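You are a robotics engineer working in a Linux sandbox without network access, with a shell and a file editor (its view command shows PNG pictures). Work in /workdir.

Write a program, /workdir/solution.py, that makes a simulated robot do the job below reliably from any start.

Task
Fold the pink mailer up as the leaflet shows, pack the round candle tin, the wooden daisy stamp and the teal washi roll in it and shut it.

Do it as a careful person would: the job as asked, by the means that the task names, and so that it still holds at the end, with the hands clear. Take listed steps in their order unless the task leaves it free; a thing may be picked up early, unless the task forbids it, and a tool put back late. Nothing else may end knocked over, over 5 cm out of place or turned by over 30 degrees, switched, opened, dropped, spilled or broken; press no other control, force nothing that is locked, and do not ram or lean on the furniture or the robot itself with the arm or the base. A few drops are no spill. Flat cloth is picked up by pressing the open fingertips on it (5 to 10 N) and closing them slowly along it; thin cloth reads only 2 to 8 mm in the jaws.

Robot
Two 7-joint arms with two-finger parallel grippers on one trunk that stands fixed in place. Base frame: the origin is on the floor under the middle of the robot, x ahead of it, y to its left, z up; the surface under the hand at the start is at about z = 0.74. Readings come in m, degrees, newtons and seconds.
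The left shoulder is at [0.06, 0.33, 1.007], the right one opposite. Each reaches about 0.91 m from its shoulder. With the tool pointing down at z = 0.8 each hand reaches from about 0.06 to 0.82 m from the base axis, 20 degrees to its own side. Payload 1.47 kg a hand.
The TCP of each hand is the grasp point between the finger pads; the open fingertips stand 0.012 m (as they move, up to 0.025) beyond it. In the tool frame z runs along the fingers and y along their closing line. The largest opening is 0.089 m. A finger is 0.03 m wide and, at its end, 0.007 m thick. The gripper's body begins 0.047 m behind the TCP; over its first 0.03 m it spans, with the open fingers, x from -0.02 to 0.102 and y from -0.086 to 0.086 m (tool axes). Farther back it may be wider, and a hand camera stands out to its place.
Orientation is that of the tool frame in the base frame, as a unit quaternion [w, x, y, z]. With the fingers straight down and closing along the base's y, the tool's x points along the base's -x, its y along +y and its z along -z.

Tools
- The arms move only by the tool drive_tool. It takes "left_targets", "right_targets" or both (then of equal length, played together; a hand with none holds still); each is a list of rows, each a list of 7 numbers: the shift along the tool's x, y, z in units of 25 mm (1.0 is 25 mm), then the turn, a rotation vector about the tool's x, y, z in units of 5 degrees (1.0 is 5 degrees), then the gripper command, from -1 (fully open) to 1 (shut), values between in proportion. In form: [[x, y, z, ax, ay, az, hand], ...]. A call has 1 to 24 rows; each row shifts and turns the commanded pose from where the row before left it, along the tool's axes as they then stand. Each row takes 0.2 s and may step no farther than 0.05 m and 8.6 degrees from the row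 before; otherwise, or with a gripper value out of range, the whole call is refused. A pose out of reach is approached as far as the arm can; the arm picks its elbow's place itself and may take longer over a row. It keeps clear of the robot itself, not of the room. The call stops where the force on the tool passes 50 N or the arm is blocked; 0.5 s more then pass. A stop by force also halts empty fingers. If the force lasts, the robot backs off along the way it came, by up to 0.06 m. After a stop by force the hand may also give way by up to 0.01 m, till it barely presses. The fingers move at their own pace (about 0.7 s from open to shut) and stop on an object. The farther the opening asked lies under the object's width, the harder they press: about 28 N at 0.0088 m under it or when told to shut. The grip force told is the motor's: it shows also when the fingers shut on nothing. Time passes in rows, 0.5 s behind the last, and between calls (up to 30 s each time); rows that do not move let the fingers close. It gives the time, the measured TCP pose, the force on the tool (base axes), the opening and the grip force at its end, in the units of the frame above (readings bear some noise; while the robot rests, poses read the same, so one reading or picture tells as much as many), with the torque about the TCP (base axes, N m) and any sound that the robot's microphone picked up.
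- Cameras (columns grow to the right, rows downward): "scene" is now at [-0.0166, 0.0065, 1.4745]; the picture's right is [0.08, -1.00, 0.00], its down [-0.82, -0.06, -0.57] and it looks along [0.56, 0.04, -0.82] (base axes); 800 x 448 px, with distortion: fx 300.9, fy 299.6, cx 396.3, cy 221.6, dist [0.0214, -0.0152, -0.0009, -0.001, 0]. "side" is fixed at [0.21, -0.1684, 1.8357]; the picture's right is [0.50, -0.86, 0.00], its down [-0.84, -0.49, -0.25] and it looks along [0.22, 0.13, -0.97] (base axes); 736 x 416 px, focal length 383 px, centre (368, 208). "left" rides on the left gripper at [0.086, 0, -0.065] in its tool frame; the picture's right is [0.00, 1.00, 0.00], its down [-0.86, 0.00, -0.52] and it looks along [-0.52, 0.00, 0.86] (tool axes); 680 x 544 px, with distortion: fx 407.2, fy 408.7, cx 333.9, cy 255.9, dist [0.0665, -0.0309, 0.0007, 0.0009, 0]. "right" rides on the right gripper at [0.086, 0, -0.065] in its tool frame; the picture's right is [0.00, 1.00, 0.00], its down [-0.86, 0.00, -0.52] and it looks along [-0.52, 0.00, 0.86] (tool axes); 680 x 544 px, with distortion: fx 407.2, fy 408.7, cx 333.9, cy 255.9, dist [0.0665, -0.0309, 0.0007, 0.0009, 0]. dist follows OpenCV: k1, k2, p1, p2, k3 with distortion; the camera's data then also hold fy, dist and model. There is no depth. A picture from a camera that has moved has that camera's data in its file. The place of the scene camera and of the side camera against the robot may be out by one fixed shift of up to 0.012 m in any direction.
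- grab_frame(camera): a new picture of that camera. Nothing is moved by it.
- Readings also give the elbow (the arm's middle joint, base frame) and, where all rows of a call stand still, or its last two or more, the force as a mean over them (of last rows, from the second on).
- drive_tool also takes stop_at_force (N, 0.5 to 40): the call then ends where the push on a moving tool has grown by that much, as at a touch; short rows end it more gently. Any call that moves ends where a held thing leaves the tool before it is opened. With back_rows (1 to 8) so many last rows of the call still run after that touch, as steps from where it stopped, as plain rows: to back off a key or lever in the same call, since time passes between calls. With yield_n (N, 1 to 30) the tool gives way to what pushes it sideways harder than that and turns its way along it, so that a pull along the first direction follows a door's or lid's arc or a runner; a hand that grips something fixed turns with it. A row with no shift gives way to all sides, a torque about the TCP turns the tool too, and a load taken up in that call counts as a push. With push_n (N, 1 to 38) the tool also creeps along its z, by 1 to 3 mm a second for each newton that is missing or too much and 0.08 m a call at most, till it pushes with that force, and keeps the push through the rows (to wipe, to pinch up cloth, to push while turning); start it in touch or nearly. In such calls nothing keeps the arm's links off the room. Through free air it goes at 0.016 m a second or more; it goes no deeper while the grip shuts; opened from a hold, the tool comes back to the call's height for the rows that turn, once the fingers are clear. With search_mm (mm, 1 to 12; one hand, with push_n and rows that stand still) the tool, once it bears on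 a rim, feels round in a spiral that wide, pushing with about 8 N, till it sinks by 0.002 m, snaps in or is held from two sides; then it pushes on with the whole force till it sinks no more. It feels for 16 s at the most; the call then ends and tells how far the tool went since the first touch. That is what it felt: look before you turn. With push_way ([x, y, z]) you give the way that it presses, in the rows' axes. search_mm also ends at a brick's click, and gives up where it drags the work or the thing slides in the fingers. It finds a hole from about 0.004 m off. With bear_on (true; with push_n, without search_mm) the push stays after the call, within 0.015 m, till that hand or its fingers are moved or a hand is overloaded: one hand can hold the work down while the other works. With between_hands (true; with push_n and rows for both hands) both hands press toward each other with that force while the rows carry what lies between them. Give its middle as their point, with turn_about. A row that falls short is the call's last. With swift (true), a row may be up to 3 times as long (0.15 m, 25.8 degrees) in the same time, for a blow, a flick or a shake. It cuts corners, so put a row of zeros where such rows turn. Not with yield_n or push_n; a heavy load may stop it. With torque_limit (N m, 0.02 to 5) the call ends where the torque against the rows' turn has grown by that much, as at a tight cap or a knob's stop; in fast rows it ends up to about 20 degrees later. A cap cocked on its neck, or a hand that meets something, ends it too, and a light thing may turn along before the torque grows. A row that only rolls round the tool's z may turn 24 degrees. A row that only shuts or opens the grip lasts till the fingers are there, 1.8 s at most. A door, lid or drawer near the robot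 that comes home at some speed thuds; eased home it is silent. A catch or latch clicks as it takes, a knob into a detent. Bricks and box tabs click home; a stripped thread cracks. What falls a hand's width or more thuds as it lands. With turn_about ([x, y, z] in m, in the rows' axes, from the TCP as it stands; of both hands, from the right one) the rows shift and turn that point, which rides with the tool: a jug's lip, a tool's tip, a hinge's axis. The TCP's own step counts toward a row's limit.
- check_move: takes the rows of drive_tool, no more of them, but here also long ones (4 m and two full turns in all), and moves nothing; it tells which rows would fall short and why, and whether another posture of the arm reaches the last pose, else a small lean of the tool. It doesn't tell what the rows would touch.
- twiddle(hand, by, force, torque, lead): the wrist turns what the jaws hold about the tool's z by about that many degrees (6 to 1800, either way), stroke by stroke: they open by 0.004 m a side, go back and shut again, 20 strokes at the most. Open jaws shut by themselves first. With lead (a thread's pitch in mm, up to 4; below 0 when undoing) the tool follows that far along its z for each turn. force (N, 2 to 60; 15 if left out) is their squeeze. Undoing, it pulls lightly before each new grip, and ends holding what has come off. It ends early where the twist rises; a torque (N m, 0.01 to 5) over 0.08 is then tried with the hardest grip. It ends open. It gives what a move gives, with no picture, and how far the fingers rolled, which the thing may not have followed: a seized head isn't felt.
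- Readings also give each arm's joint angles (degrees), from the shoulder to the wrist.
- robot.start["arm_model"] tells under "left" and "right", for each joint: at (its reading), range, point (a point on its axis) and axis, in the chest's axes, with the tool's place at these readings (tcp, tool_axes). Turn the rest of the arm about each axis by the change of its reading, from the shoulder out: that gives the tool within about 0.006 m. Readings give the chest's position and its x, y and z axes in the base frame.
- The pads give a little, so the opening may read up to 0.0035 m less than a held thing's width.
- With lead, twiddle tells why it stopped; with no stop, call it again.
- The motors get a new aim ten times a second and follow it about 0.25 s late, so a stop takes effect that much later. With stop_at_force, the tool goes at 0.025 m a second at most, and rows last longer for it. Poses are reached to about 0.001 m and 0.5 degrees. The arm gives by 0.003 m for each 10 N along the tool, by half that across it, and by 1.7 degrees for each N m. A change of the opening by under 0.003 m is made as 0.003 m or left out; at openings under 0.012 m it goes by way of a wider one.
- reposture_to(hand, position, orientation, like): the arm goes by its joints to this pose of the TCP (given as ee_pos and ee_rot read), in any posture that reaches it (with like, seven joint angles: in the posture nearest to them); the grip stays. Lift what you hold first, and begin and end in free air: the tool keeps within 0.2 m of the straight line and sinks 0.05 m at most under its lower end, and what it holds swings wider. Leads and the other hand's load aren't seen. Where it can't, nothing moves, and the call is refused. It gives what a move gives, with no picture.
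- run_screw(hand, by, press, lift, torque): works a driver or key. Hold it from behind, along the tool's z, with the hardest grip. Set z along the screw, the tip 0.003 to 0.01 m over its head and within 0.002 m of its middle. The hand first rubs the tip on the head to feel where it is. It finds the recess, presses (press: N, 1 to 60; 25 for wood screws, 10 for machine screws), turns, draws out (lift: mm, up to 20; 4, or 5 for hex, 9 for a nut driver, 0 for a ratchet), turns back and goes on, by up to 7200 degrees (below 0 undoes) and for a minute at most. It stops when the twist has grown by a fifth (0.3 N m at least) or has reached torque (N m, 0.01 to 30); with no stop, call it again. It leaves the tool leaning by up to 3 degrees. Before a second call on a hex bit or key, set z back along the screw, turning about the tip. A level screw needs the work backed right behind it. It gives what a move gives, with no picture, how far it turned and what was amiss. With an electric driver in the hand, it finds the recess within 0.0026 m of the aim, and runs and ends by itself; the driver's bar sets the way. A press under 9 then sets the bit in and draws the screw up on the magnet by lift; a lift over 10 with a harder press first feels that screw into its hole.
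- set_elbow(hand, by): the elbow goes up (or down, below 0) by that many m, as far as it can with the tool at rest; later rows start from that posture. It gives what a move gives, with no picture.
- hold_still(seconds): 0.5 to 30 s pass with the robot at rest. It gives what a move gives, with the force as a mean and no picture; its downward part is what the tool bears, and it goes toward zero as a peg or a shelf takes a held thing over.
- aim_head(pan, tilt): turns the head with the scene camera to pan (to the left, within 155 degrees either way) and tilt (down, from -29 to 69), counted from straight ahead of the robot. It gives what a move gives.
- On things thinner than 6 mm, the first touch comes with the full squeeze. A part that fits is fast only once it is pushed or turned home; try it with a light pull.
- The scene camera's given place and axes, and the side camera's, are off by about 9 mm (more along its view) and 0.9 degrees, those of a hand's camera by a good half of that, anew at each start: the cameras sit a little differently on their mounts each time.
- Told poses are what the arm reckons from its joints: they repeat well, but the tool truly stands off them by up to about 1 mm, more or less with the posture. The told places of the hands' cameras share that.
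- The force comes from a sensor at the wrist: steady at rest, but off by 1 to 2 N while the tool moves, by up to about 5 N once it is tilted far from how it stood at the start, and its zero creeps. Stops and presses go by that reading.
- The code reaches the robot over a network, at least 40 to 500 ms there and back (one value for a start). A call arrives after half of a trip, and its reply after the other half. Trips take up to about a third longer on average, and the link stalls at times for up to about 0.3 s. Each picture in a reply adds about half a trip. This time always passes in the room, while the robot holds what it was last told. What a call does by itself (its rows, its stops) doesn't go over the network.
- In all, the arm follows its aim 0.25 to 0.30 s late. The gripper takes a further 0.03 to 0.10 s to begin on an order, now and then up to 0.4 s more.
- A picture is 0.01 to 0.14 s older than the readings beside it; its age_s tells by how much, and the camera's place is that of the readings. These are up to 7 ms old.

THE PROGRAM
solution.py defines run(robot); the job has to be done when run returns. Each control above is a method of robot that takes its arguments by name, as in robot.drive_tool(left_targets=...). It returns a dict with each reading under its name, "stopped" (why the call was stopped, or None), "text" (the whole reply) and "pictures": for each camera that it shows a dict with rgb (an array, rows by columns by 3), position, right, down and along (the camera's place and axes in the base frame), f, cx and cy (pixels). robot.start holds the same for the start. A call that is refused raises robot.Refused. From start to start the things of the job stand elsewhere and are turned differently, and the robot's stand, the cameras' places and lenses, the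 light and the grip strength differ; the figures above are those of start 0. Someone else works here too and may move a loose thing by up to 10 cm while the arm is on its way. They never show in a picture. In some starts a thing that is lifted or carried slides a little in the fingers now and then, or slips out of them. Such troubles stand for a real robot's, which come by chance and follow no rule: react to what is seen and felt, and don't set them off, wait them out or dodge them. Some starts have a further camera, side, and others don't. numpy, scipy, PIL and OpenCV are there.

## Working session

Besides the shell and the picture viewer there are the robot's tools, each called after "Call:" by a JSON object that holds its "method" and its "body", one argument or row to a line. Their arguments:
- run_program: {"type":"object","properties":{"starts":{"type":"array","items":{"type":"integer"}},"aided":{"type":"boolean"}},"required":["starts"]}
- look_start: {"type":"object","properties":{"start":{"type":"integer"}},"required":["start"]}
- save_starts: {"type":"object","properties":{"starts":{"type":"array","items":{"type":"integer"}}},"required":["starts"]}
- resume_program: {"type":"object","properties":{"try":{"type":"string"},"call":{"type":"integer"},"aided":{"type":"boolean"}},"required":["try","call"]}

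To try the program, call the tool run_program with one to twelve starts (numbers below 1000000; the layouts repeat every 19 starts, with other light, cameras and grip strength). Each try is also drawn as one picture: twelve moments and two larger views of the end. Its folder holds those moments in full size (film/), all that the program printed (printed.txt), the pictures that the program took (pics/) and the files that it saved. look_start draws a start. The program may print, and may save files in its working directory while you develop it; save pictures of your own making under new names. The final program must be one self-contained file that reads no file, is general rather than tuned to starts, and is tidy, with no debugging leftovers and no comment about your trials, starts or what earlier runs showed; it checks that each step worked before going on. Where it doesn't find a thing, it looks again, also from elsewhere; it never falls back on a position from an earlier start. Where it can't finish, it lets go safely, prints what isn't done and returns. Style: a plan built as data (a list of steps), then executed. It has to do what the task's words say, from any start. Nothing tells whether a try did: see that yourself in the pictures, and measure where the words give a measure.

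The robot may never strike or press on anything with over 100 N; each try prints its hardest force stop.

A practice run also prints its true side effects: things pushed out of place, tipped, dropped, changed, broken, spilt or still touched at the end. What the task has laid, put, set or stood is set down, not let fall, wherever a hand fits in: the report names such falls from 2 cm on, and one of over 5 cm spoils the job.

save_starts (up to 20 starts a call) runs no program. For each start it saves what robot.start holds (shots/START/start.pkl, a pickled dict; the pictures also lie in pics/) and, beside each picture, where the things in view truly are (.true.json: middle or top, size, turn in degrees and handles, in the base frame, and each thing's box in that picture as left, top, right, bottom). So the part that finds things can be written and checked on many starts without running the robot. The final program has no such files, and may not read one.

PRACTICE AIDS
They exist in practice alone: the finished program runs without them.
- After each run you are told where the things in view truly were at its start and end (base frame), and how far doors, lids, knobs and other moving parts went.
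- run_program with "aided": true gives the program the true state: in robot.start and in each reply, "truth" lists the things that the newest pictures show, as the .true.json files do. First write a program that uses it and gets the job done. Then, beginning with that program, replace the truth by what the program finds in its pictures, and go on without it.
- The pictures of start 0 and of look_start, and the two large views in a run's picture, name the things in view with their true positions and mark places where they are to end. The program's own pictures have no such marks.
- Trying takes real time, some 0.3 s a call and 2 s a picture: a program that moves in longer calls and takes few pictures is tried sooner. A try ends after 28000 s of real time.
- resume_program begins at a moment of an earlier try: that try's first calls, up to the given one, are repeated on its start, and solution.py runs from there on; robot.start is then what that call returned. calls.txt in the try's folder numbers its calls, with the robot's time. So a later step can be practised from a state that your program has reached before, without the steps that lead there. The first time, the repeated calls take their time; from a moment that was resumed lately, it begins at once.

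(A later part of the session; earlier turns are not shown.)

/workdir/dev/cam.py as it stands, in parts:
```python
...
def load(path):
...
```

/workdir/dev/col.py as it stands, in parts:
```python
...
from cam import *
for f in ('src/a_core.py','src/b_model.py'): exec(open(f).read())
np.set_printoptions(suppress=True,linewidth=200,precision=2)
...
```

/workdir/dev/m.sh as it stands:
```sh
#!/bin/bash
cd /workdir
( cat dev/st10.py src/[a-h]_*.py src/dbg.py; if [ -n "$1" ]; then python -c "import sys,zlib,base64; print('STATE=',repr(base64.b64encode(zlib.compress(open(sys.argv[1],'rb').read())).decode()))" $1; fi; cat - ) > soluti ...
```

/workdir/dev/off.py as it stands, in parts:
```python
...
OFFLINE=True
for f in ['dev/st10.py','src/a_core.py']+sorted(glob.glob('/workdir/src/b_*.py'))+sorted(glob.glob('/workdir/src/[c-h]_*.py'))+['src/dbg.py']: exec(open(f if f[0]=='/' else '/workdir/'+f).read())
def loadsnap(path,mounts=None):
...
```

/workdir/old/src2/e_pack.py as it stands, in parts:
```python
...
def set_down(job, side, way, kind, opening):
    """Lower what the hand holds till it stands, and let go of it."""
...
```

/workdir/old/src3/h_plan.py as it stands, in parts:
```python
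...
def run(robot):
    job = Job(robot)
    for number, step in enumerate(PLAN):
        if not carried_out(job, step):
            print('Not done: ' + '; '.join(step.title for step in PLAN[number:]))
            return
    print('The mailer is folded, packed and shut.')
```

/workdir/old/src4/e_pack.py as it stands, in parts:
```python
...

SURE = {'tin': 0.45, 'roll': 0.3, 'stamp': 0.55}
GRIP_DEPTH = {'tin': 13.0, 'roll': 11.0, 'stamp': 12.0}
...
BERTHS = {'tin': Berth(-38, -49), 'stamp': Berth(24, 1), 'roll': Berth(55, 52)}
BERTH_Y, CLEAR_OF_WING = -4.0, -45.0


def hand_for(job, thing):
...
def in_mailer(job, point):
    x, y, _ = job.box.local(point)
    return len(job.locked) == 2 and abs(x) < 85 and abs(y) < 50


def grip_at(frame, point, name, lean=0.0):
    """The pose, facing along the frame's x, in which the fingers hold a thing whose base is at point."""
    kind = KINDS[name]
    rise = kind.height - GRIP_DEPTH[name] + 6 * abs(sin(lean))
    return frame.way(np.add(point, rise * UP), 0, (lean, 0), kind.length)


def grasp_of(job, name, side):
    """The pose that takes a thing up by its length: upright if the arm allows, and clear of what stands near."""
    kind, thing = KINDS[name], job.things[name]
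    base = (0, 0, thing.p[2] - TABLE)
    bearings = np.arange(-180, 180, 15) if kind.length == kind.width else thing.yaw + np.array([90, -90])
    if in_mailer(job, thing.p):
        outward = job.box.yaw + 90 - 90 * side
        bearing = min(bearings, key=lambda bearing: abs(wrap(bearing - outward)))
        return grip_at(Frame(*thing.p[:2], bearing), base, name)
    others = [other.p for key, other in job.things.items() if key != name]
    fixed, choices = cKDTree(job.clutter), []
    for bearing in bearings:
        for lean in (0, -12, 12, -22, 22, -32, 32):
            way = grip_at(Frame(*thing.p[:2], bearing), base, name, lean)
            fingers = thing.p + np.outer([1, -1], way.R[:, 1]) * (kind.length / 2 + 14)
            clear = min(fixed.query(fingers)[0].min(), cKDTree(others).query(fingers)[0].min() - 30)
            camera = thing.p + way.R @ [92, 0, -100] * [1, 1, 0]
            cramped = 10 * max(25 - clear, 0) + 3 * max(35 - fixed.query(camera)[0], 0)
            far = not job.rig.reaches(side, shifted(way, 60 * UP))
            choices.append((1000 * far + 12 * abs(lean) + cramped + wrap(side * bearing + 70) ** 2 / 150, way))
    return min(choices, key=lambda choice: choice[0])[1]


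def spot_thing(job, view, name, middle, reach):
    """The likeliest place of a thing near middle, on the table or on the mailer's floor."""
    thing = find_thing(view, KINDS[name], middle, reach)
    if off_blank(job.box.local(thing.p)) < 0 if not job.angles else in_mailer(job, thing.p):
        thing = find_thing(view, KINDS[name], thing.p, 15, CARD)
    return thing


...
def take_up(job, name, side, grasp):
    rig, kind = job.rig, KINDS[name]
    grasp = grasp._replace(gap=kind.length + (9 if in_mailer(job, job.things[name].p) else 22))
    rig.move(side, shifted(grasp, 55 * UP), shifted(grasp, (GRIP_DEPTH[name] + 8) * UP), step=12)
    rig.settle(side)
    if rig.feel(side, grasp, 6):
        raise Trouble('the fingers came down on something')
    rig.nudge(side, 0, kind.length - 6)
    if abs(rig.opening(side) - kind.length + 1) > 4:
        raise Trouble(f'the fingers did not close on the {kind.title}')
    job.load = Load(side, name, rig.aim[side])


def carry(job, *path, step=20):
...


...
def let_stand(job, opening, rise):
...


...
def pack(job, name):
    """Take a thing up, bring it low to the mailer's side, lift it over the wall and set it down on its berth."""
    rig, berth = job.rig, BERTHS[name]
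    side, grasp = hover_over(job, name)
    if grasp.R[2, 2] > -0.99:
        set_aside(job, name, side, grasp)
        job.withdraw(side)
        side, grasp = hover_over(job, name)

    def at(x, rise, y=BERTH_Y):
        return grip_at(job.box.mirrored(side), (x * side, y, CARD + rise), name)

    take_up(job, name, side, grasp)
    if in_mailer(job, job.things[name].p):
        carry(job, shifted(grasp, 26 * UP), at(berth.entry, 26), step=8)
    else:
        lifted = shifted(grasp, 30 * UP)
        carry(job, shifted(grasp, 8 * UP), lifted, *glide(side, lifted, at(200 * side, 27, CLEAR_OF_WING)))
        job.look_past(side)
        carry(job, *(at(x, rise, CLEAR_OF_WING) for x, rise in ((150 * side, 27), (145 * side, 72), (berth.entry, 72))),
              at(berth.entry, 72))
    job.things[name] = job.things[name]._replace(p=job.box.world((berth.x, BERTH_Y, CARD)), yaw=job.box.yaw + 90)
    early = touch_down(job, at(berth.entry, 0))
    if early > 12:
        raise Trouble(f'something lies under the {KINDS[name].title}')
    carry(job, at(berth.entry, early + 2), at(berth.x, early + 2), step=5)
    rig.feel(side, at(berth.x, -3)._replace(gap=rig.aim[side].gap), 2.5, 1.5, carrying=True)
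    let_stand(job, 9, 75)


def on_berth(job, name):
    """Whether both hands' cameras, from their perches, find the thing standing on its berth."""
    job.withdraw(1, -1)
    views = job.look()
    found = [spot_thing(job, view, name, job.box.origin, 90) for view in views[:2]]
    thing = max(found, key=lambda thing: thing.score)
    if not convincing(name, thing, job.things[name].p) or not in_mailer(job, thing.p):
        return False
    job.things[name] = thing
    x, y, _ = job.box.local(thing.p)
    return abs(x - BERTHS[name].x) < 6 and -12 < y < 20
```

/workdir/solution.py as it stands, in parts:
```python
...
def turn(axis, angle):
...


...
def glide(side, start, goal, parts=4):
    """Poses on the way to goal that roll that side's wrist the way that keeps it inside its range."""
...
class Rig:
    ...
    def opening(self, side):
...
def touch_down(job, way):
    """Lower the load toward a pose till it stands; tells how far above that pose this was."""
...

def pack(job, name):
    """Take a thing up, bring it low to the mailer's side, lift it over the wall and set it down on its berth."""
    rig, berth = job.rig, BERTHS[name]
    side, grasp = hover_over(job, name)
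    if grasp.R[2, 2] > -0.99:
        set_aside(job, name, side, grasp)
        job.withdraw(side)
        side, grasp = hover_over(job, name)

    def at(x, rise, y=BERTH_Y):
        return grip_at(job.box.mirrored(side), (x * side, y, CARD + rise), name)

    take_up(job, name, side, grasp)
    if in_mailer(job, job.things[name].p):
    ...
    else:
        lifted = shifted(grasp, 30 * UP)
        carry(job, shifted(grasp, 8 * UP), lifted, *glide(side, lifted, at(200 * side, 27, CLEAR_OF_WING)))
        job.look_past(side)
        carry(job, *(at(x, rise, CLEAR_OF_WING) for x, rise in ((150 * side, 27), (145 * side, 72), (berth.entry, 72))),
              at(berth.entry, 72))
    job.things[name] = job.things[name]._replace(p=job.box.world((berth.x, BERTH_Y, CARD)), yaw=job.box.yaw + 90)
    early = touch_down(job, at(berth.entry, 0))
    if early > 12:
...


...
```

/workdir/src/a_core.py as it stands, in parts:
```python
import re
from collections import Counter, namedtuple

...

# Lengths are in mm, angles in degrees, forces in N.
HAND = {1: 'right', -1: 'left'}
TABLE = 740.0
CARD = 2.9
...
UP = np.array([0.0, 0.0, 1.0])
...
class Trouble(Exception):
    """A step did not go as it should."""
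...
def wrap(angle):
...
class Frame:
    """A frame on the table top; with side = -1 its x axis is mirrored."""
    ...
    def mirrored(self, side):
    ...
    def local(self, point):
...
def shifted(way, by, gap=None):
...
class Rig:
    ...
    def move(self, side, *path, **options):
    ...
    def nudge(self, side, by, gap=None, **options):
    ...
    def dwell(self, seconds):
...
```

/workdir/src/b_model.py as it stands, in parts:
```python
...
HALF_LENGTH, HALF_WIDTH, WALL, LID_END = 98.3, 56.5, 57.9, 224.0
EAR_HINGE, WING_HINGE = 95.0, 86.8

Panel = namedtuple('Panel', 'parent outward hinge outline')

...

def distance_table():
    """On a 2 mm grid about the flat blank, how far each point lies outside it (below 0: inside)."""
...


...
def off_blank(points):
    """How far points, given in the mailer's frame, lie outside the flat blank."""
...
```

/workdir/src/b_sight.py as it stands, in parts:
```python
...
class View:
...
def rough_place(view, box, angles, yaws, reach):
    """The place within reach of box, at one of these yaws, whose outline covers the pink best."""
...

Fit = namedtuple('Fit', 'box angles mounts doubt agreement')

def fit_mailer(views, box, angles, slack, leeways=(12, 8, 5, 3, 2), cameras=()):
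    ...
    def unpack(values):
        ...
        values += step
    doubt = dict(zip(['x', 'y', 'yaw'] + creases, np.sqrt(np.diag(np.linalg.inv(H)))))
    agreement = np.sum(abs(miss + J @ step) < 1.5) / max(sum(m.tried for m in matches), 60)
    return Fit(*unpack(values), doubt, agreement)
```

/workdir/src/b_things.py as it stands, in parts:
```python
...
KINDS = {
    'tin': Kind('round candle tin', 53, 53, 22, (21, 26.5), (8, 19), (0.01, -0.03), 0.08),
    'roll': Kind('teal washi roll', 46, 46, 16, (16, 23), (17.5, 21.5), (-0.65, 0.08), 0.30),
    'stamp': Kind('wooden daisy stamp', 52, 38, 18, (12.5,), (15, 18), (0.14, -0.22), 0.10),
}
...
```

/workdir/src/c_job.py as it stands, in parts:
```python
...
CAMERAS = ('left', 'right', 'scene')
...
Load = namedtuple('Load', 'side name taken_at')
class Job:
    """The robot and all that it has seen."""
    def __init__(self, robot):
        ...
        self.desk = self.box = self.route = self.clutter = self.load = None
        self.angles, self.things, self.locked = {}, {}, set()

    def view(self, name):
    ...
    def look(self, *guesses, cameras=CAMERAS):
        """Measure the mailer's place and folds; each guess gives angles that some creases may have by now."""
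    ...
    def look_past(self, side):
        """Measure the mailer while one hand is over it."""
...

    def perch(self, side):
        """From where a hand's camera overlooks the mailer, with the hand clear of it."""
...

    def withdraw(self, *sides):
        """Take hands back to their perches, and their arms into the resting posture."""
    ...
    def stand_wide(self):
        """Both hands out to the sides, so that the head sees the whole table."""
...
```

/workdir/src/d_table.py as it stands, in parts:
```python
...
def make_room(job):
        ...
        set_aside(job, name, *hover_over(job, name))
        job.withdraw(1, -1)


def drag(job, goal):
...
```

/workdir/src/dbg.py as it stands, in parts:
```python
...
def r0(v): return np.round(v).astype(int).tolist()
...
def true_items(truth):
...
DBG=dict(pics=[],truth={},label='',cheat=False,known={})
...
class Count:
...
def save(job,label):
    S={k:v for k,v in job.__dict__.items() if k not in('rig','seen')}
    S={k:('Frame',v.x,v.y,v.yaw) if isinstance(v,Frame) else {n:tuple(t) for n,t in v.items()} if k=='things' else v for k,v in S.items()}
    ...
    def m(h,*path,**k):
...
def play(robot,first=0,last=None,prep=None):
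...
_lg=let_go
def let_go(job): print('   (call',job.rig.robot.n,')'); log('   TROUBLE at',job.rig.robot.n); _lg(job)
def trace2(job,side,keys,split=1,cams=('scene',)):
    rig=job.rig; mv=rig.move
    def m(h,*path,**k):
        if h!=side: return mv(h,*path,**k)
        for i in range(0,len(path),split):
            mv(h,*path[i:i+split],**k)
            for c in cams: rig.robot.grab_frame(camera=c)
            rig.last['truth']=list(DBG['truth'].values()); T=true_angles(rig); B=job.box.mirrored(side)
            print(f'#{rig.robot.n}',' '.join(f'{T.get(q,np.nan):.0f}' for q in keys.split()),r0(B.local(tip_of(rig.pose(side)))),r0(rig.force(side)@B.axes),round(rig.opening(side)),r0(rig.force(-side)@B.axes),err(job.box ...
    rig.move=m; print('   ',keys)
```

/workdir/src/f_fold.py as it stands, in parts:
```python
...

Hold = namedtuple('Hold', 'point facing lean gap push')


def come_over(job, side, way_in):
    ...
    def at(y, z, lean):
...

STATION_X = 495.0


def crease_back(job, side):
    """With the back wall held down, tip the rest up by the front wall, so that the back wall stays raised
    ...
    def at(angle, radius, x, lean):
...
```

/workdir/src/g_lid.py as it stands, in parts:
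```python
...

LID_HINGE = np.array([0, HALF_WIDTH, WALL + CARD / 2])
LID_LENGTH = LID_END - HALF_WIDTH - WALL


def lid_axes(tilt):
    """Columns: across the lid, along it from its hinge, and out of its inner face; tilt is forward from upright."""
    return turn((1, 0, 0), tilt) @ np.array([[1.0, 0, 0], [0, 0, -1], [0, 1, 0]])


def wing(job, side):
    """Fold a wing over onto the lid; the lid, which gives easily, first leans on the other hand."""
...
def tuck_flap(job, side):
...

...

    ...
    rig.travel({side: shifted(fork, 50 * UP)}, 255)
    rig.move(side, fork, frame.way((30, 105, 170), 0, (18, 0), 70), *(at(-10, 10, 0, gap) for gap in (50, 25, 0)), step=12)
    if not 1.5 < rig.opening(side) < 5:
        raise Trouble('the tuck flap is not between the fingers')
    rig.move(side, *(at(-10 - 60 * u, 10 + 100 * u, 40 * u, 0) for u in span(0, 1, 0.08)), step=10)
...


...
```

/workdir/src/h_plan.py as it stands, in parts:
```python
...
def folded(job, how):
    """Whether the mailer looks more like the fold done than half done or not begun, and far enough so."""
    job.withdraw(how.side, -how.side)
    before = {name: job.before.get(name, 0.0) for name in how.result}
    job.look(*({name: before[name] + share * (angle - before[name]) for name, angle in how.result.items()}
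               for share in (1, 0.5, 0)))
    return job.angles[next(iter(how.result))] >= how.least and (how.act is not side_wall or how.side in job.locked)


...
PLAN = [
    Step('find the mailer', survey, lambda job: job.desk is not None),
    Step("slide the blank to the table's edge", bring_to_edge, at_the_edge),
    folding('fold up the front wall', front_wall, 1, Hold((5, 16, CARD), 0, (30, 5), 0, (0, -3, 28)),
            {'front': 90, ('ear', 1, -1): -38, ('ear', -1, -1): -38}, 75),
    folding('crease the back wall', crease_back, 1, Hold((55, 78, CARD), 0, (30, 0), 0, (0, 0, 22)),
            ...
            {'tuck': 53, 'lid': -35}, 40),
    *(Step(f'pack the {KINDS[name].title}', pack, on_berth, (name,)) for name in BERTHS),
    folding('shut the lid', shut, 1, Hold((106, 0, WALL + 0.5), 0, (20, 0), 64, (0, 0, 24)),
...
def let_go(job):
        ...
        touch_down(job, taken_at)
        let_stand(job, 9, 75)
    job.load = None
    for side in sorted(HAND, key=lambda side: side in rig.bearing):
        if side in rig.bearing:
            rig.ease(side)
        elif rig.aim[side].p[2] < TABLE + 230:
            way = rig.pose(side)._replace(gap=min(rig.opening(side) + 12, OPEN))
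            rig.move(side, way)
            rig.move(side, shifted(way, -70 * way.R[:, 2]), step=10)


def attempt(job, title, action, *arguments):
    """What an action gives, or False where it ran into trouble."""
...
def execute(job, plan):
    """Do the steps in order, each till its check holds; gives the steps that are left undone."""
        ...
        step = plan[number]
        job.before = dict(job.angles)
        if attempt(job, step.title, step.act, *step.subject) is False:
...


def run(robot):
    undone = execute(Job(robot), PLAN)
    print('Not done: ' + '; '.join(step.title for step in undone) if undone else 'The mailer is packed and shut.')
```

```bash
cd /workdir; cp -r src old/src5; python3 - <<'E'
import re
def sub(f, a, b):
    s=open('src/'+f).read()
    assert s.count(a)==1, (f, a, s.count(a))
    open('src/'+f,'w').write(s.replace(a,b))

sub('a_core.py','import re\nfrom collections', '''"""Fold the pink mailer, pack the candle tin, the daisy stamp and the teal washi roll in it, and shut it.

A model of the blank is fitted to the pictures to tell where the mailer is and how far each crease is folded.
One hand holds the mailer down while the other folds. PLAN, near the end, lists the steps and their checks.
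Lengths are in mm, angles in degrees, forces in N.
"""
import re
from collections''')
sub('a_core.py','# Lengths are in mm, angles in degrees, forces in N.\n','')

sub('b_sight.py',"Fit = namedtuple('Fit', 'box angles mounts doubt agreement')","Fit = namedtuple('Fit', 'box angles mounts agreement')")
sub('b_sight.py',"    doubt = dict(zip(['x', 'y', 'yaw'] + creases, np.sqrt(np.diag(np.linalg.inv(H)))))\n","")
sub('b_sight.py',"return Fit(*unpack(values), doubt, agreement)","return Fit(*unpack(values), agreement)")

sub('c_job.py',"""        self.angles, self.things, self.locked = {}, {}, set()
""","""        self.angles, self.angles_before, self.things = {}, {}, {}
        self.locked, self.set_down, self.wedged = set(), set(), set()
""")
sub('c_job.py','''    def perch(self, side):''','''    def inspect(self, *guesses):
        """Measure the mailer with both hands clear; where it is not seen, first seek it over the whole table."""
        self.withdraw(*sorted(HAND, key=lambda side: side in self.rig.bearing))
        try:
            return self.look(*guesses)
        except Trouble:
            self.stand_wide()
        view = self.view('scene')
        angles = {**self.angles, **guesses[0]} if guesses else self.angles
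        self.box = rough_place(view, self.box, angles, np.arange(0, 360, 5), 300)
        self.withdraw(1, -1)
        return self.look(*guesses)

    def perch(self, side):''')

sub('d_table.py',"""    job.withdraw(1, -1)
    job.look()
    ahead""","""    job.inspect()
    ahead""")

sub('e_pack.py',"'stamp': 0.55}","'stamp': 0.45}")
sub('e_pack.py','''def grasp_of(job, name, side):
    """The pose that takes a thing up by its length: upright if the arm allows, and clear of what stands near."""
    kind, thing = KINDS[name], job.things[name]
    base = (0, 0, thing.p[2] - TABLE)
    bearings = np.arange(-180, 180, 15) if kind.length == kind.width else thing.yaw + np.array([90, -90])
    if in_mailer(job, thing.p):
        outward = job.box.yaw + 90 - 90 * side
        bearing = min(bearings, key=lambda bearing: abs(wrap(bearing - outward)))
        return grip_at(Frame(*thing.p[:2], bearing), base, name)
''','''def room_for_fingers(job, name, way):
    """How far the fingers, in this pose about a thing in the mailer, stay from the walls and the other things."""
    def corners(thickness):
        half = KINDS[name].length / 2 + thickness
        return job.box.local([way.p + way.R @ [x, y, 0] for x in (-15, 15) for y in (-half, half)])[:, :2]

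    others = [np.linalg.norm(corners(12) - job.box.local(other.p)[:2], axis=1).min() - KINDS[key].length / 2
              for key, other in job.things.items() if key != name]
    return min((INSIDE - abs(corners(17))).min(), *others)


def grasp_inside(job, name, side):
    """The pose that takes up a thing that has come to lie in the mailer, with the hand's camera away from the lid."""
    kind, thing = KINDS[name], job.things[name]
    frame = Frame(*thing.p[:2], job.box.yaw)
    across = side * (thing.yaw + 90 - frame.yaw)
    facings = np.arange(0, -91, -15) if kind.length == kind.width else [(across + 135) % 180 - 135]
    ways = [grip_at(frame.mirrored(side), (0, 0, CARD), name, facing=facing) for facing in facings]
    way = max(ways, key=lambda way: min(room_for_fingers(job, name, way), 3))
    if room_for_fingers(job, name, way) < 0:
        job.wedged.add(name)
        raise Trouble(f'there is no room for the fingers about the {kind.title}')
    return way


def grasp_of(job, name, side):
    """The pose that takes a thing up by its length: upright if the arm allows, and clear of what stands near."""
    kind, thing = KINDS[name], job.things[name]
    if in_mailer(job, thing.p):
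        return grasp_inside(job, name, side)
    base = (0, 0, thing.p[2] - TABLE)
    bearings = np.arange(-180, 180, 15) if kind.length == kind.width else thing.yaw + np.array([90, -90])
''')
sub('e_pack.py','''def grip_at(frame, point, name, lean=0.0):
    """The pose, facing along the frame's x, in which the fingers hold a thing whose base is at point."""''','''def grip_at(frame, point, name, lean=0.0, facing=0.0):
    """The pose in which the fingers hold a thing whose base is at a point of the frame."""''')
sub('e_pack.py',"frame.way(np.add(point, rise * UP), 0, (lean, 0), kind.length)","frame.way(np.add(point, rise * UP), facing, (lean, 0), kind.length)")
sub('e_pack.py',"BERTH_Y, CLEAR_OF_WING = -4.0, -45.0\n","BERTH_Y, CLEAR_OF_WING = -4.0, -45.0\nINSIDE = np.array([89.0, 55.0])\n")
sub('e_pack.py','''    x, y, _ = job.box.local(point)
    return len(job.locked) == 2 and abs(x) < 85 and abs(y) < 50
''','''    return len(job.locked) == 2 and bool(np.all(abs(job.box.local(point)[:2]) < INSIDE - 5))
''')
sub('e_pack.py','''    if off_blank(job.box.local(thing.p)) < 0 if not job.angles else in_mailer(job, thing.p):
''','''    on_card = in_mailer(job, thing.p) if job.angles else off_blank(job.box.local(thing.p)) < 0
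    if on_card:
''')
sub('e_pack.py','''    grasp = grasp._replace(gap=kind.length + (9 if in_mailer(job, job.things[name].p) else 22))
    rig.move(side, shifted(grasp, 55 * UP), shifted(grasp, (GRIP_DEPTH[name] + 8) * UP), step=12)
''','''    play, clear = (9, 55) if in_mailer(job, job.things[name].p) else (22, GRIP_DEPTH[name] + 8)
    grasp = grasp._replace(gap=kind.length + play)
    rig.move(side, shifted(grasp, 55 * UP), shifted(grasp, clear * UP), step=12)
''')
sub('e_pack.py','''        carry(job, shifted(grasp, 26 * UP), at(berth.entry, 26), step=8)
''','''        carry(job, shifted(grasp, 26 * UP), at(berth.entry, 26)._replace(R=grasp.R), at(berth.entry, 26), step=8)
''')
sub('e_pack.py','''        carry(job, *(at(x, rise, CLEAR_OF_WING) for x, rise in ((150 * side, 27), (145 * side, 72), (berth.entry, 72))),
              at(berth.entry, 72))
''','''        over_wall = (150 * side, 27), (145 * side, 72), (berth.entry, 72)
        carry(job, *(at(x, rise, CLEAR_OF_WING) for x, rise in over_wall), at(berth.entry, 72))
''')
sub('e_pack.py','''    let_stand(job, 9, 75)


def on_berth(job, name):
    """Whether both hands' cameras, from their perches, find the thing standing on its berth."""
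    job.withdraw(1, -1)
    views = job.look()
''','''    let_stand(job, 9, 75)
    job.set_down.add(name)


def packed(job, name):
    """Whether the thing was set down and is seen on its berth; where the fingers don't fit, anywhere inside."""
    views = job.inspect()
''')
sub('e_pack.py','''    return abs(x - BERTHS[name].x) < 6 and -12 < y < 20''','''    return name in job.wedged or (name in job.set_down and abs(x - BERTHS[name].x) < 6 and -12 < y < 20)''')
sub('e_pack.py','''    job.load = Load(side, name, rig.aim[side])
''','''    job.load = Load(side, name, rig.aim[side])
    job.set_down.discard(name)
''')

sub('f_fold.py','''

STATION_X = 495.0
''','')
sub('f_fold.py',"""Hold = namedtuple('Hold', 'point facing lean gap push')
""","""Hold = namedtuple('Hold', 'point facing lean gap push')
STATION_X = 495.0
""")
sub('g_lid.py','''    rig.move(side, fork, frame.way((30, 105, 170), 0, (18, 0), 70), *(at(-10, 10, 0, gap) for gap in (50, 25, 0)), step=12)
''','''    rig.move(side, fork, frame.way((30, 105, 170), 0, (18, 0), 70),
             *(at(-10, 10, 0, gap) for gap in (50, 25, 0)), step=12)
''')
sub('h_plan.py','''    job.withdraw(how.side, -how.side)
    before = {name: job.before.get(name, 0.0) for name in how.result}
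    job.look(*({name: before[name] + share * (angle - before[name]) for name, angle in how.result.items()}
               for share in (1, 0.5, 0)))
''','''    before = {name: job.angles_before.get(name, 0.0) for name in how.result}
    job.inspect(*({name: before[name] + share * (angle - before[name]) for name, angle in how.result.items()}
                  for share in (1, 0.5, 0)))
''')
sub('h_plan.py',"pack, on_berth,","pack, packed,")
sub('h_plan.py',"job.before = dict","job.angles_before = dict")
sub('h_plan.py','''    undone = execute(Job(robot), PLAN)
''','''    job = Job(robot)
    undone = execute(job, PLAN)
    if undone:
        attempt(job, 'let go', let_go)
''')
E
cat src/[a-h]_*.py > /tmp/clean.py; awk 'length>120{print FILENAME": "FNR}' /tmp/clean.py; python3 -m pyflakes /tmp/clean.py 2>&1 | head; grep -n "doubt" src/*.py dev/*.py | head
```

```text
python3.13: No module named pyflakes
dev/t1.py:10:    print(' cal',err(f.box,T),round(f.agreement,2),{k:r1(m) for k,m in f.mounts.items()},r1(list(f.doubt.values())),round(time.time()-t,1))
```

```bash
cd /workdir; cat > dev/drop.sh <<'F'
#!/bin/bash
# usage: drop.sh state "{'tin':(x,y),...}"
cd /workdir
dev/m.sh $1 <<E
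DROPS=$2
def run(robot):
    global carry
    orig=carry
    def c(job,*path,step=20):
        side,name,_=job.load
        if len(path)==4 and name in DROPS:
            X,Y=DROPS.pop(name)
            w=grip_at(job.box.mirrored(side),(X*side,Y,CARD+72),name)
            orig(job,*path[:(3 if Y>-45 else 2)],w)
            job.rig.nudge(side,0,KINDS[name].length+15); job.rig.dwell(1)
            for cam in CAMERAS: job.rig.robot.grab_frame(camera=cam)
            print('DROP',job.rig.robot.n,name,[(r0(job.box.local(v[:3])),r0(v[3:])) for k,v in true_items(DBG['truth'].values()).items() if k==name])
            raise Trouble('test drop')
        orig(job,*path,step=step)
    carry=c
    play(robot,17)
E
F
chmod +x dev/drop.sh; dev/drop.sh runs/093_start16/state431.pkl "{'tin':(20,-45),'stamp':(10,-45),'roll':(65,-45)}"
```

```text
(no output)
```

Call:
{"method": "resume_program", "body": {
  "try": "093_start16",
  "call": 431,
  "aided": true
}}

```text
start 16: the program crashed; ended at 802 s after 20 calls; force stops 2, the hardest at 50 N; side effects: round candle tin was let fall 4 cm into its place; picture: runs/094_start16/film.png
truly, at the start (base frame, m): pink mailer middle [0.554, 0.228, 0.741], turned 167.0 degrees; round candle tin middle [0.346, -0.069, 0.751], turned -93.0 degrees; pink mailer inside top [0.553, 0.224, 0.743], turned 167.0 degrees; wooden daisy stamp middle [0.499, 0.418, 0.749], turned 177.0 degrees; washi roll middle [0.433, -0.118, 0.748], turned -134.0 degrees; pink mailer right front ear middle [0.456, 0.336, 0.741], turned to -0.0 degrees (shut 90.0, open 0.0); pink mailer right wall top middle [0.398, 0.263, 0.741], turned to 0.0 degrees (shut 90.0, open 0.0); pink mailer right inner wall middle [0.367, 0.27,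 0.741], turned to 0.0 degrees (shut 90.0, open 0.0); pink mailer right outer wall middle [0.43, 0.256, 0.741], turned to -0.0 degrees (shut 90.0, open 0.0); washi roll middle [0.42, 0.46, 0.748], turned 0.0 degrees; pink mailer tuck flap middle [0.499, -0.016, 0.741], turned to -0.0 degrees (shut 90.0, open 0.0); pink mailer right lid wing middle [0.411, 0.086, 0.741], turned to 0.0 degrees (shut 90.0, open 0.0); pink mailer front wall middle [0.573, 0.311, 0.741], turned to 0.0 degrees (shut 90.0, open 0.0); pink mailer right back ear middle [0.419, 0.172, 0.741], turned to 0.0 degrees (shut 90.0, open 0.0); pink mailer lid middle [0.517, 0.063, 0.741], turned to -0.0 degrees (shut 90.0, open 0.0); pink mailer back wall middle [0.535, 0.145, 0.741], turned to -0.0 degrees (shut 90.0, open 0.0)
truly, at the end (base frame, m): pink mailer middle [0.493, 0.002, 0.741], turned -105.0 degrees; round candle tin middle [0.458, -0.008, 0.77], turned -102.0 degrees; pink mailer inside top [0.497, 0.001, 0.743], turned -105.0 degrees; wooden daisy stamp middle [0.499, 0.418, 0.749], turned 177.0 degrees; washi roll middle [0.437, -0.296, 0.748], turned -135.0 degrees; pink mailer right lid wing middle [0.524, -0.098, 0.859], turned to 85.7 degrees (shut 90.0, open 0.0); pink mailer left lid wing middle [0.575, 0.081, 0.858], turned to 59.4 degrees (shut 90.0, open 0.0); pink mailer tuck flap middle [0.593, -0.025, 0.926], turned to -1.4 degrees (shut 90.0, open 0.0); pink mailer left wall top middle [0.518, 0.094, 0.799], turned to 93.8 degrees (shut 90.0, open 0.0); pink mailer right wall top middle [0.469, -0.09, 0.799], turned to 93.2 degrees (shut 90.0, open 0.0); pink mailer lid middle [0.566, -0.017, 0.851], turned to -20.0 degrees (shut 90.0, open 0.0); pink mailer left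 outer wall middle [0.519, 0.097, 0.771], turned to 89.5 degrees (shut 90.0, open 0.0); pink mailer left front ear middle [0.487, 0.102, 0.769], turned to 89.5 degrees (shut 90.0, open 0.0); pink mailer right back ear middle [0.499, -0.098, 0.769], turned to 89.5 degrees (shut 90.0, open 0.0); pink mailer left inner wall middle [0.517, 0.09, 0.771], turned to 85.5 degrees (shut 90.0, open 0.0); pink mailer right outer wall middle [0.468, -0.093, 0.771], turned to 89.5 degrees (shut 90.0, open 0.0)
truly, parts that move: pink mailer right front ear turns from 90 (shut) to 0 (open) degrees: -0 at the start, -74.7 to 154.3 on the way, 89.5 at the end; pink mailer right wall top turns from 90 (shut) to 0 (open) degrees: 0 at the start, 0 to 94.6 on the way, 93.2 at the end; pink mailer right inner wall turns from 90 (shut) to 0 (open) degrees: 0 at the start, 0 to 109.3 on the way, 86.1 at the end; pink mailer right outer wall turns from 90 (shut) to 0 (open) degrees: -0 at the start, -0 to 90.4 on the way, 89.5 at the end; pink mailer tuck flap turns from 90 (shut) to 0 (open) degrees: -0 at the start, -2.2 to 0.9 on the way, -1.4 at the end; pink mailer right lid wing turns from 90 (shut) to 0 (open) degrees: 0 at the start, 0 to 169.1 on the way, 85.7 at the end; pink mailer front wall turns from 90 (shut) to 0 (open) degrees: 0 at the start, 0 to 160.2 on the way, 89.4 at the end; pink mailer right back ear turns from 90 (shut) to 0 (open) degrees: 0 at the start, -65.4 to 158.2 on the way, 89.5 at the end
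DROP 445 tin [([18, -33, 30], [-102, 87])]
pack the round candle tin: test drop
   (call 445 )
pack the round candle tin: the round candle tin slipped from the fingers
pack the round candle tin: not so yet
Traceback (most recent call last):
  File "solution.py", line 1852, in run
    play(robot,17)
    ~~~~^^^^^^^^^^
  File "solution.py", line 1818, in play
    left=execute(job,[wrapped(i,st) for i,st in enumerate(PLAN)][first:last])
  File "solution.py", line 1661, in execute
    if attempt(job, step.title, step.act, *step.subject) is False:
       ~~~~~~~^^^^^^^^^^^^^^^^^^^^^^^^^^^^^^^^^^^^^^^^^^
  File "solution.py", line 1649, in attempt
    return action(job, *arguments)
  File "solution.py", line 1815, in act
    if job.box: save(job,f'{i} {step.title}')
                ~~~~^^^^^^^^^^^^^^^^^^^^^^^^^
  File "solution.py", line 1788, in save
    pickle.dump(S,open(f"state{S['_n']:03d}.pkl",'wb')); DBG['label']=label; log(f"#{S['_n']} {label}")
    ~~~~~~~~~~~^^^^^^^^^^^^^^^^^^^^^^^^^^^^^^^^^^^^^^^^
_pickle.PicklingError: Can't pickle <class '<run_path>.Load'>: import of module '<run_path>' failed
```

```bash
cd /workdir; cat runs/094_start16/log.txt | cut -c1-200; cat runs/094_start16/printed.txt | head -5; tail -25 runs/094_start16/calls.txt; sed -n 429,433p runs/093_start16/calls.txt
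```

```text
#431 17 pack the round candle tin
   #433 tin right [351, -295, 740] s=0.57 ('err', [-3, 0, 0], '')
 #439 [493, 2, -105] err [0.3, 2.0, 0.5] wR=86(95) wL=59(94) lid=-20(-32) 
   TROUBLE at 445
 #451 [493, 2, -105] err [-0.0, 0.3, -0.4] wL=59(94) tuck=-1(56) 
   #451 tin left [454, -35, 740] s=0.17 ('err', [-4, -27, -19], '')
   #451 tin left [455, -31, 743] s=0.17 ('err', [-3, -23, -16], '')
   #451 tin right [447, 16, 740] s=0.23 ('err', [-11, 24, -19], '')
   #451 tin right [447, 13, 743] s=0.24 ('err', [-11, 21, -16], '')
DROP 445 tin [([18, -33, 30], [-102, 87])]
pack the round candle tin: test drop
   (call 445 )
pack the round candle tin: the round candle tin slipped from the fingers
pack the round candle tin: not so yet
427 769.5 s drive_tool
428 773.7 s drive_tool
429 773.7 s grab_frame
430 773.8 s grab_frame
431 774.0 s grab_frame
432 777.6 s drive_tool
433 777.6 s grab_frame
434 779.3 s drive_tool
435 781.1 s drive_tool
436 782.8 s drive_tool
437 785.6 s drive_tool
438 785.6 s grab_frame
439 785.8 s grab_frame
440 789.5 s drive_tool
441 790.6 s drive_tool
442 792.2 s hold_still
443 792.3 s grab_frame
444 792.4 s grab_frame
445 792.5 s grab_frame
446 796.7 s drive_tool
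447 799.8 s drive_tool
448 801.6 s drive_tool
449 801.7 s grab_frame
450 801.8 s grab_frame
451 801.9 s grab_frame
429 778.0 s grab_frame
430 778.1 s grab_frame
431 778.2 s grab_frame
432 782.2 s drive_tool
433 782.2 s grab_frame
```

View /workdir/runs/094_start16/film.png

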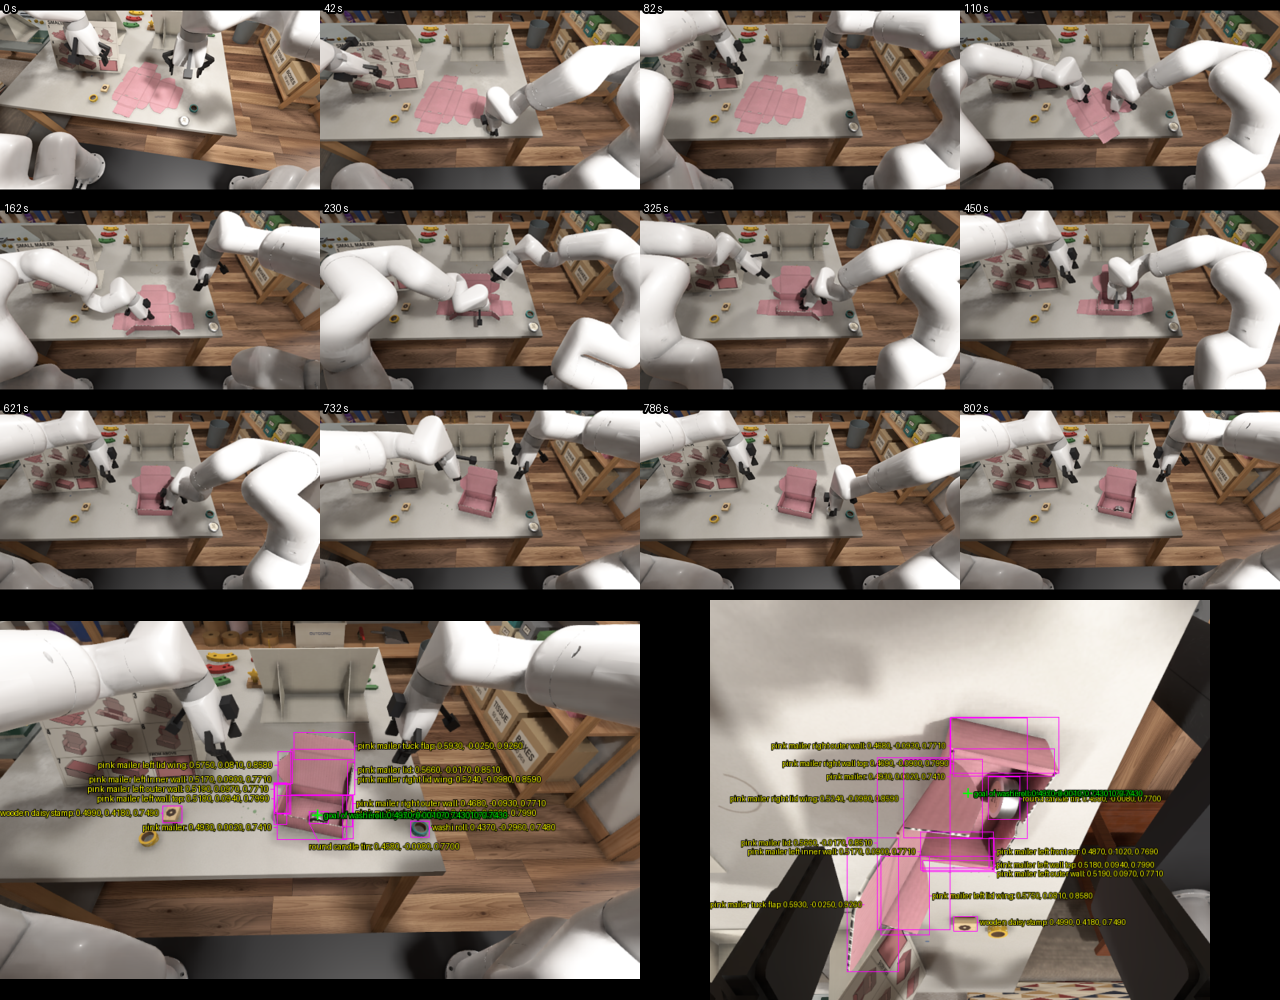

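```bash
cd /workdir; grep -h -o "lid=-[0-9]*([-0-9]*)\|lid=-[0-9]* " runs/09[23]*/log.txt | sort | uniq -c | tr '\n' ' '; python3 - <<'E'
def sub(f, a, b):
    s=open('src/'+f).read()
    assert s.count(a)==1, (f, a, s.count(a))
    open('src/'+f,'w').write(s.replace(a,b))
lid='''LID_HINGE = np.array([0, HALF_WIDTH, WALL + CARD / 2])
LID_LENGTH = LID_END - HALF_WIDTH - WALL
'''
ax='''def lid_axes(tilt):
    """Columns: across the lid, along it from its hinge, and out of its inner face; tilt is forward from upright."""
    return turn((1, 0, 0), tilt) @ np.array([[1.0, 0, 0], [0, 0, -1], [0, 1, 0]])


'''
sub('g_lid.py',lid+'\n\n'+ax,'')
sub('b_model.py','EAR_HINGE, WING_HINGE = 95.0, 86.8\n','EAR_HINGE, WING_HINGE = 95.0, 86.8\nINSIDE = np.array([89.0, 55.0])\n'+lid)
sub('b_model.py','def distance_table():',ax+'def distance_table():')
sub('e_pack.py','BERTH_Y, CLEAR_OF_WING = -4.0, -45.0\nINSIDE = np.array([89.0, 55.0])\n','BERTH_Y = -4.0\n')
sub('e_pack.py',"        job.wedged.add(name)\n","")
sub('e_pack.py','''def pack(job, name):''','''def clear_of_wing(job):
    """How far to the front a hand has to cross a side wall so as to pass the wing of the open lid."""
    wing_tip = LID_HINGE + lid_axes(job.angles['lid']) @ [0, 86, 49]
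    return np.clip(wing_tip[1] - 85, -45, -20)


def pack(job, name):''')
sub('e_pack.py','''        carry(job, shifted(grasp, 8 * UP), lifted, *glide(side, lifted, at(200 * side, 27, CLEAR_OF_WING)))
        job.look_past(side)
        over_wall = (150 * side, 27), (145 * side, 72), (berth.entry, 72)
        carry(job, *(at(x, rise, CLEAR_OF_WING) for x, rise in over_wall), at(berth.entry, 72))
''','''        carry(job, shifted(grasp, 8 * UP), lifted, *glide(side, lifted, at(200 * side, 27, clear_of_wing(job))))
        job.look_past(side)
        over_wall = (150, 27), (145, 72), (55, 72)
        carry(job, *(at(x * side, rise, clear_of_wing(job)) for x, rise in over_wall),
              at(48 * side, 68), at(48 * side, 32), at(berth.entry, 32))
''')
sub('e_pack.py','''is seen on its berth; where the fingers don't fit, anywhere inside."""''','''is seen on its berth; after two failed tries anywhere inside will do."""''')
sub('e_pack.py',"return name in job.wedged or (","return job.failed >= 2 or (")
sub('c_job.py',"self.locked, self.set_down, self.wedged = set(), set(), set()","self.locked, self.set_down, self.failed = set(), set(), 0")
sub('h_plan.py',"job.angles_before = dict(job.angles)","job.angles_before, job.failed = dict(job.angles), failures[number]")
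sub('h_plan.py','''def let_go(job):
    """After a trouble: set a load down again, and draw the hands back from the work."""
    rig = job.rig
    if job.load and rig.opening(job.load.side) > KINDS[job.load.name].length - 5:
        side, name, taken_at = job.load
        high = shifted(rig.aim[side], (TABLE + 110 - rig.aim[side].p[2]) * UP)
        carry(job, high, *glide(side, high, shifted(taken_at, 78 * UP)))
        touch_down(job, taken_at)
        let_stand(job, 9, 75)
''','''def put_back(job):
    """Set the load down where it was taken up."""
    rig, (side, _, taken_at) = job.rig, job.load
    high = shifted(rig.aim[side], (TABLE + 110 - rig.aim[side].p[2]) * UP)
    carry(job, high, *glide(side, high, shifted(taken_at, 78 * UP)))
    touch_down(job, taken_at)
    let_stand(job, 9, 75)


def let_go(job):
    """After a trouble: set a load down again, and draw the hands back from the work."""
    rig = job.rig
    if job.load and rig.opening(job.load.side) > KINDS[job.load.name].length - 5:
        attempt(job, 'put back', put_back)
''')
sub('dbg.py',"if k not in('rig','seen')}","if k not in('rig','seen','load')}")
s=open('dev/drop.sh').read()
s=s.replace("len(path)==4","len(path)==6").replace("job.rig.dwell(1)","job.rig.dwell(1); job.rig.nudge(side,0,KINDS[name].length-6)").replace("play(robot,17)","play(robot,17 if 'STATE' in globals() else 0)").replace("path[:(3 if Y>-45 else 2)]","path[:(3 if X<56 else 2)]").replace("X*side,Y,","X*side,Y or clear_of_wing(job),").replace("dev/m.sh $1","dev/m.sh $2").replace("DROPS=$2","DROPS=$1")
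open('dev/drop.sh','w').write(s)
E
sed -n '/^def let_go/,/^def attempt/p' src/h_plan.py; dev/drop.sh "{'tin':(55,0),'stamp':(52,-12),'roll':(50,-10)}"; tail -22 solution.py
```

```text
      1 lid=-26        5 lid=-27        4 lid=-28        7 lid=-31        1 lid=-32        2 lid=-33        2 lid=-34        3 lid=-35        3 lid=-36        2 lid=-37  def let_go(job):
    """After a trouble: set a load down again, and draw the hands back from the work."""
    rig = job.rig
    if job.load and rig.opening(job.load.side) > KINDS[job.load.name].length - 5:
        attempt(job, 'put back', put_back)
    job.load = None
    for side in sorted(HAND, key=lambda side: side in rig.bearing):
        if side in rig.bearing:
            rig.ease(side)
        elif rig.aim[side].p[2] < TABLE + 230:
            way = rig.pose(side)._replace(gap=min(rig.opening(side) + 12, OPEN))
            rig.move(side, way)
            rig.move(side, shifted(way, -70 * way.R[:, 2]), step=10)


def attempt(job, title, action, *arguments):
            mv(h,*path[i:i+split],**k)
            for c in cams: rig.robot.grab_frame(camera=c)
            rig.last['truth']=list(DBG['truth'].values()); T=true_angles(rig); B=job.box.mirrored(side)
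            print(f'#{rig.robot.n}',' '.join(f'{T.get(q,np.nan):.0f}' for q in keys.split()),r0(B.local(tip_of(rig.pose(side)))),r0(rig.force(side)@B.axes),round(rig.opening(side)),r0(rig.force(-side)@B.axes),err(job.box,true_box(rig)) if true_box(rig) else '')
    rig.move=m; print('   ',keys)
DROPS={'tin':(55,0),'stamp':(52,-12),'roll':(50,-10)}
def run(robot):
    global carry
    orig=carry
    def c(job,*path,step=20):
        side,name,_=job.load
        if len(path)==6 and name in DROPS:
            X,Y=DROPS.pop(name)
            w=grip_at(job.box.mirrored(side),(X*side,Y or clear_of_wing(job),CARD+72),name)
            orig(job,*path[:(3 if X<56 else 2)],w)
            job.rig.nudge(side,0,KINDS[name].length+15); job.rig.dwell(1); job.rig.nudge(side,0,KINDS[name].length-6)
            for cam in CAMERAS: job.rig.robot.grab_frame(camera=cam)
            print('DROP',job.rig.robot.n,name,[(r0(job.box.local(v[:3])),r0(v[3:])) for k,v in true_items(DBG['truth'].values()).items() if k==name])
            raise Trouble('test drop')
        orig(job,*path,step=step)
    carry=c
    play(robot,17 if 'STATE' in globals() else 0)
```

```bash
cd /workdir; sed -i 's/len(path)==6 and/len(path)==6 and path[1].p[2]>TABLE+90 and/' dev/drop.sh; dev/drop.sh "{'tin':(55,0),'stamp':(52,-12),'roll':(50,-10)}"
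```

```text
(no output)
```

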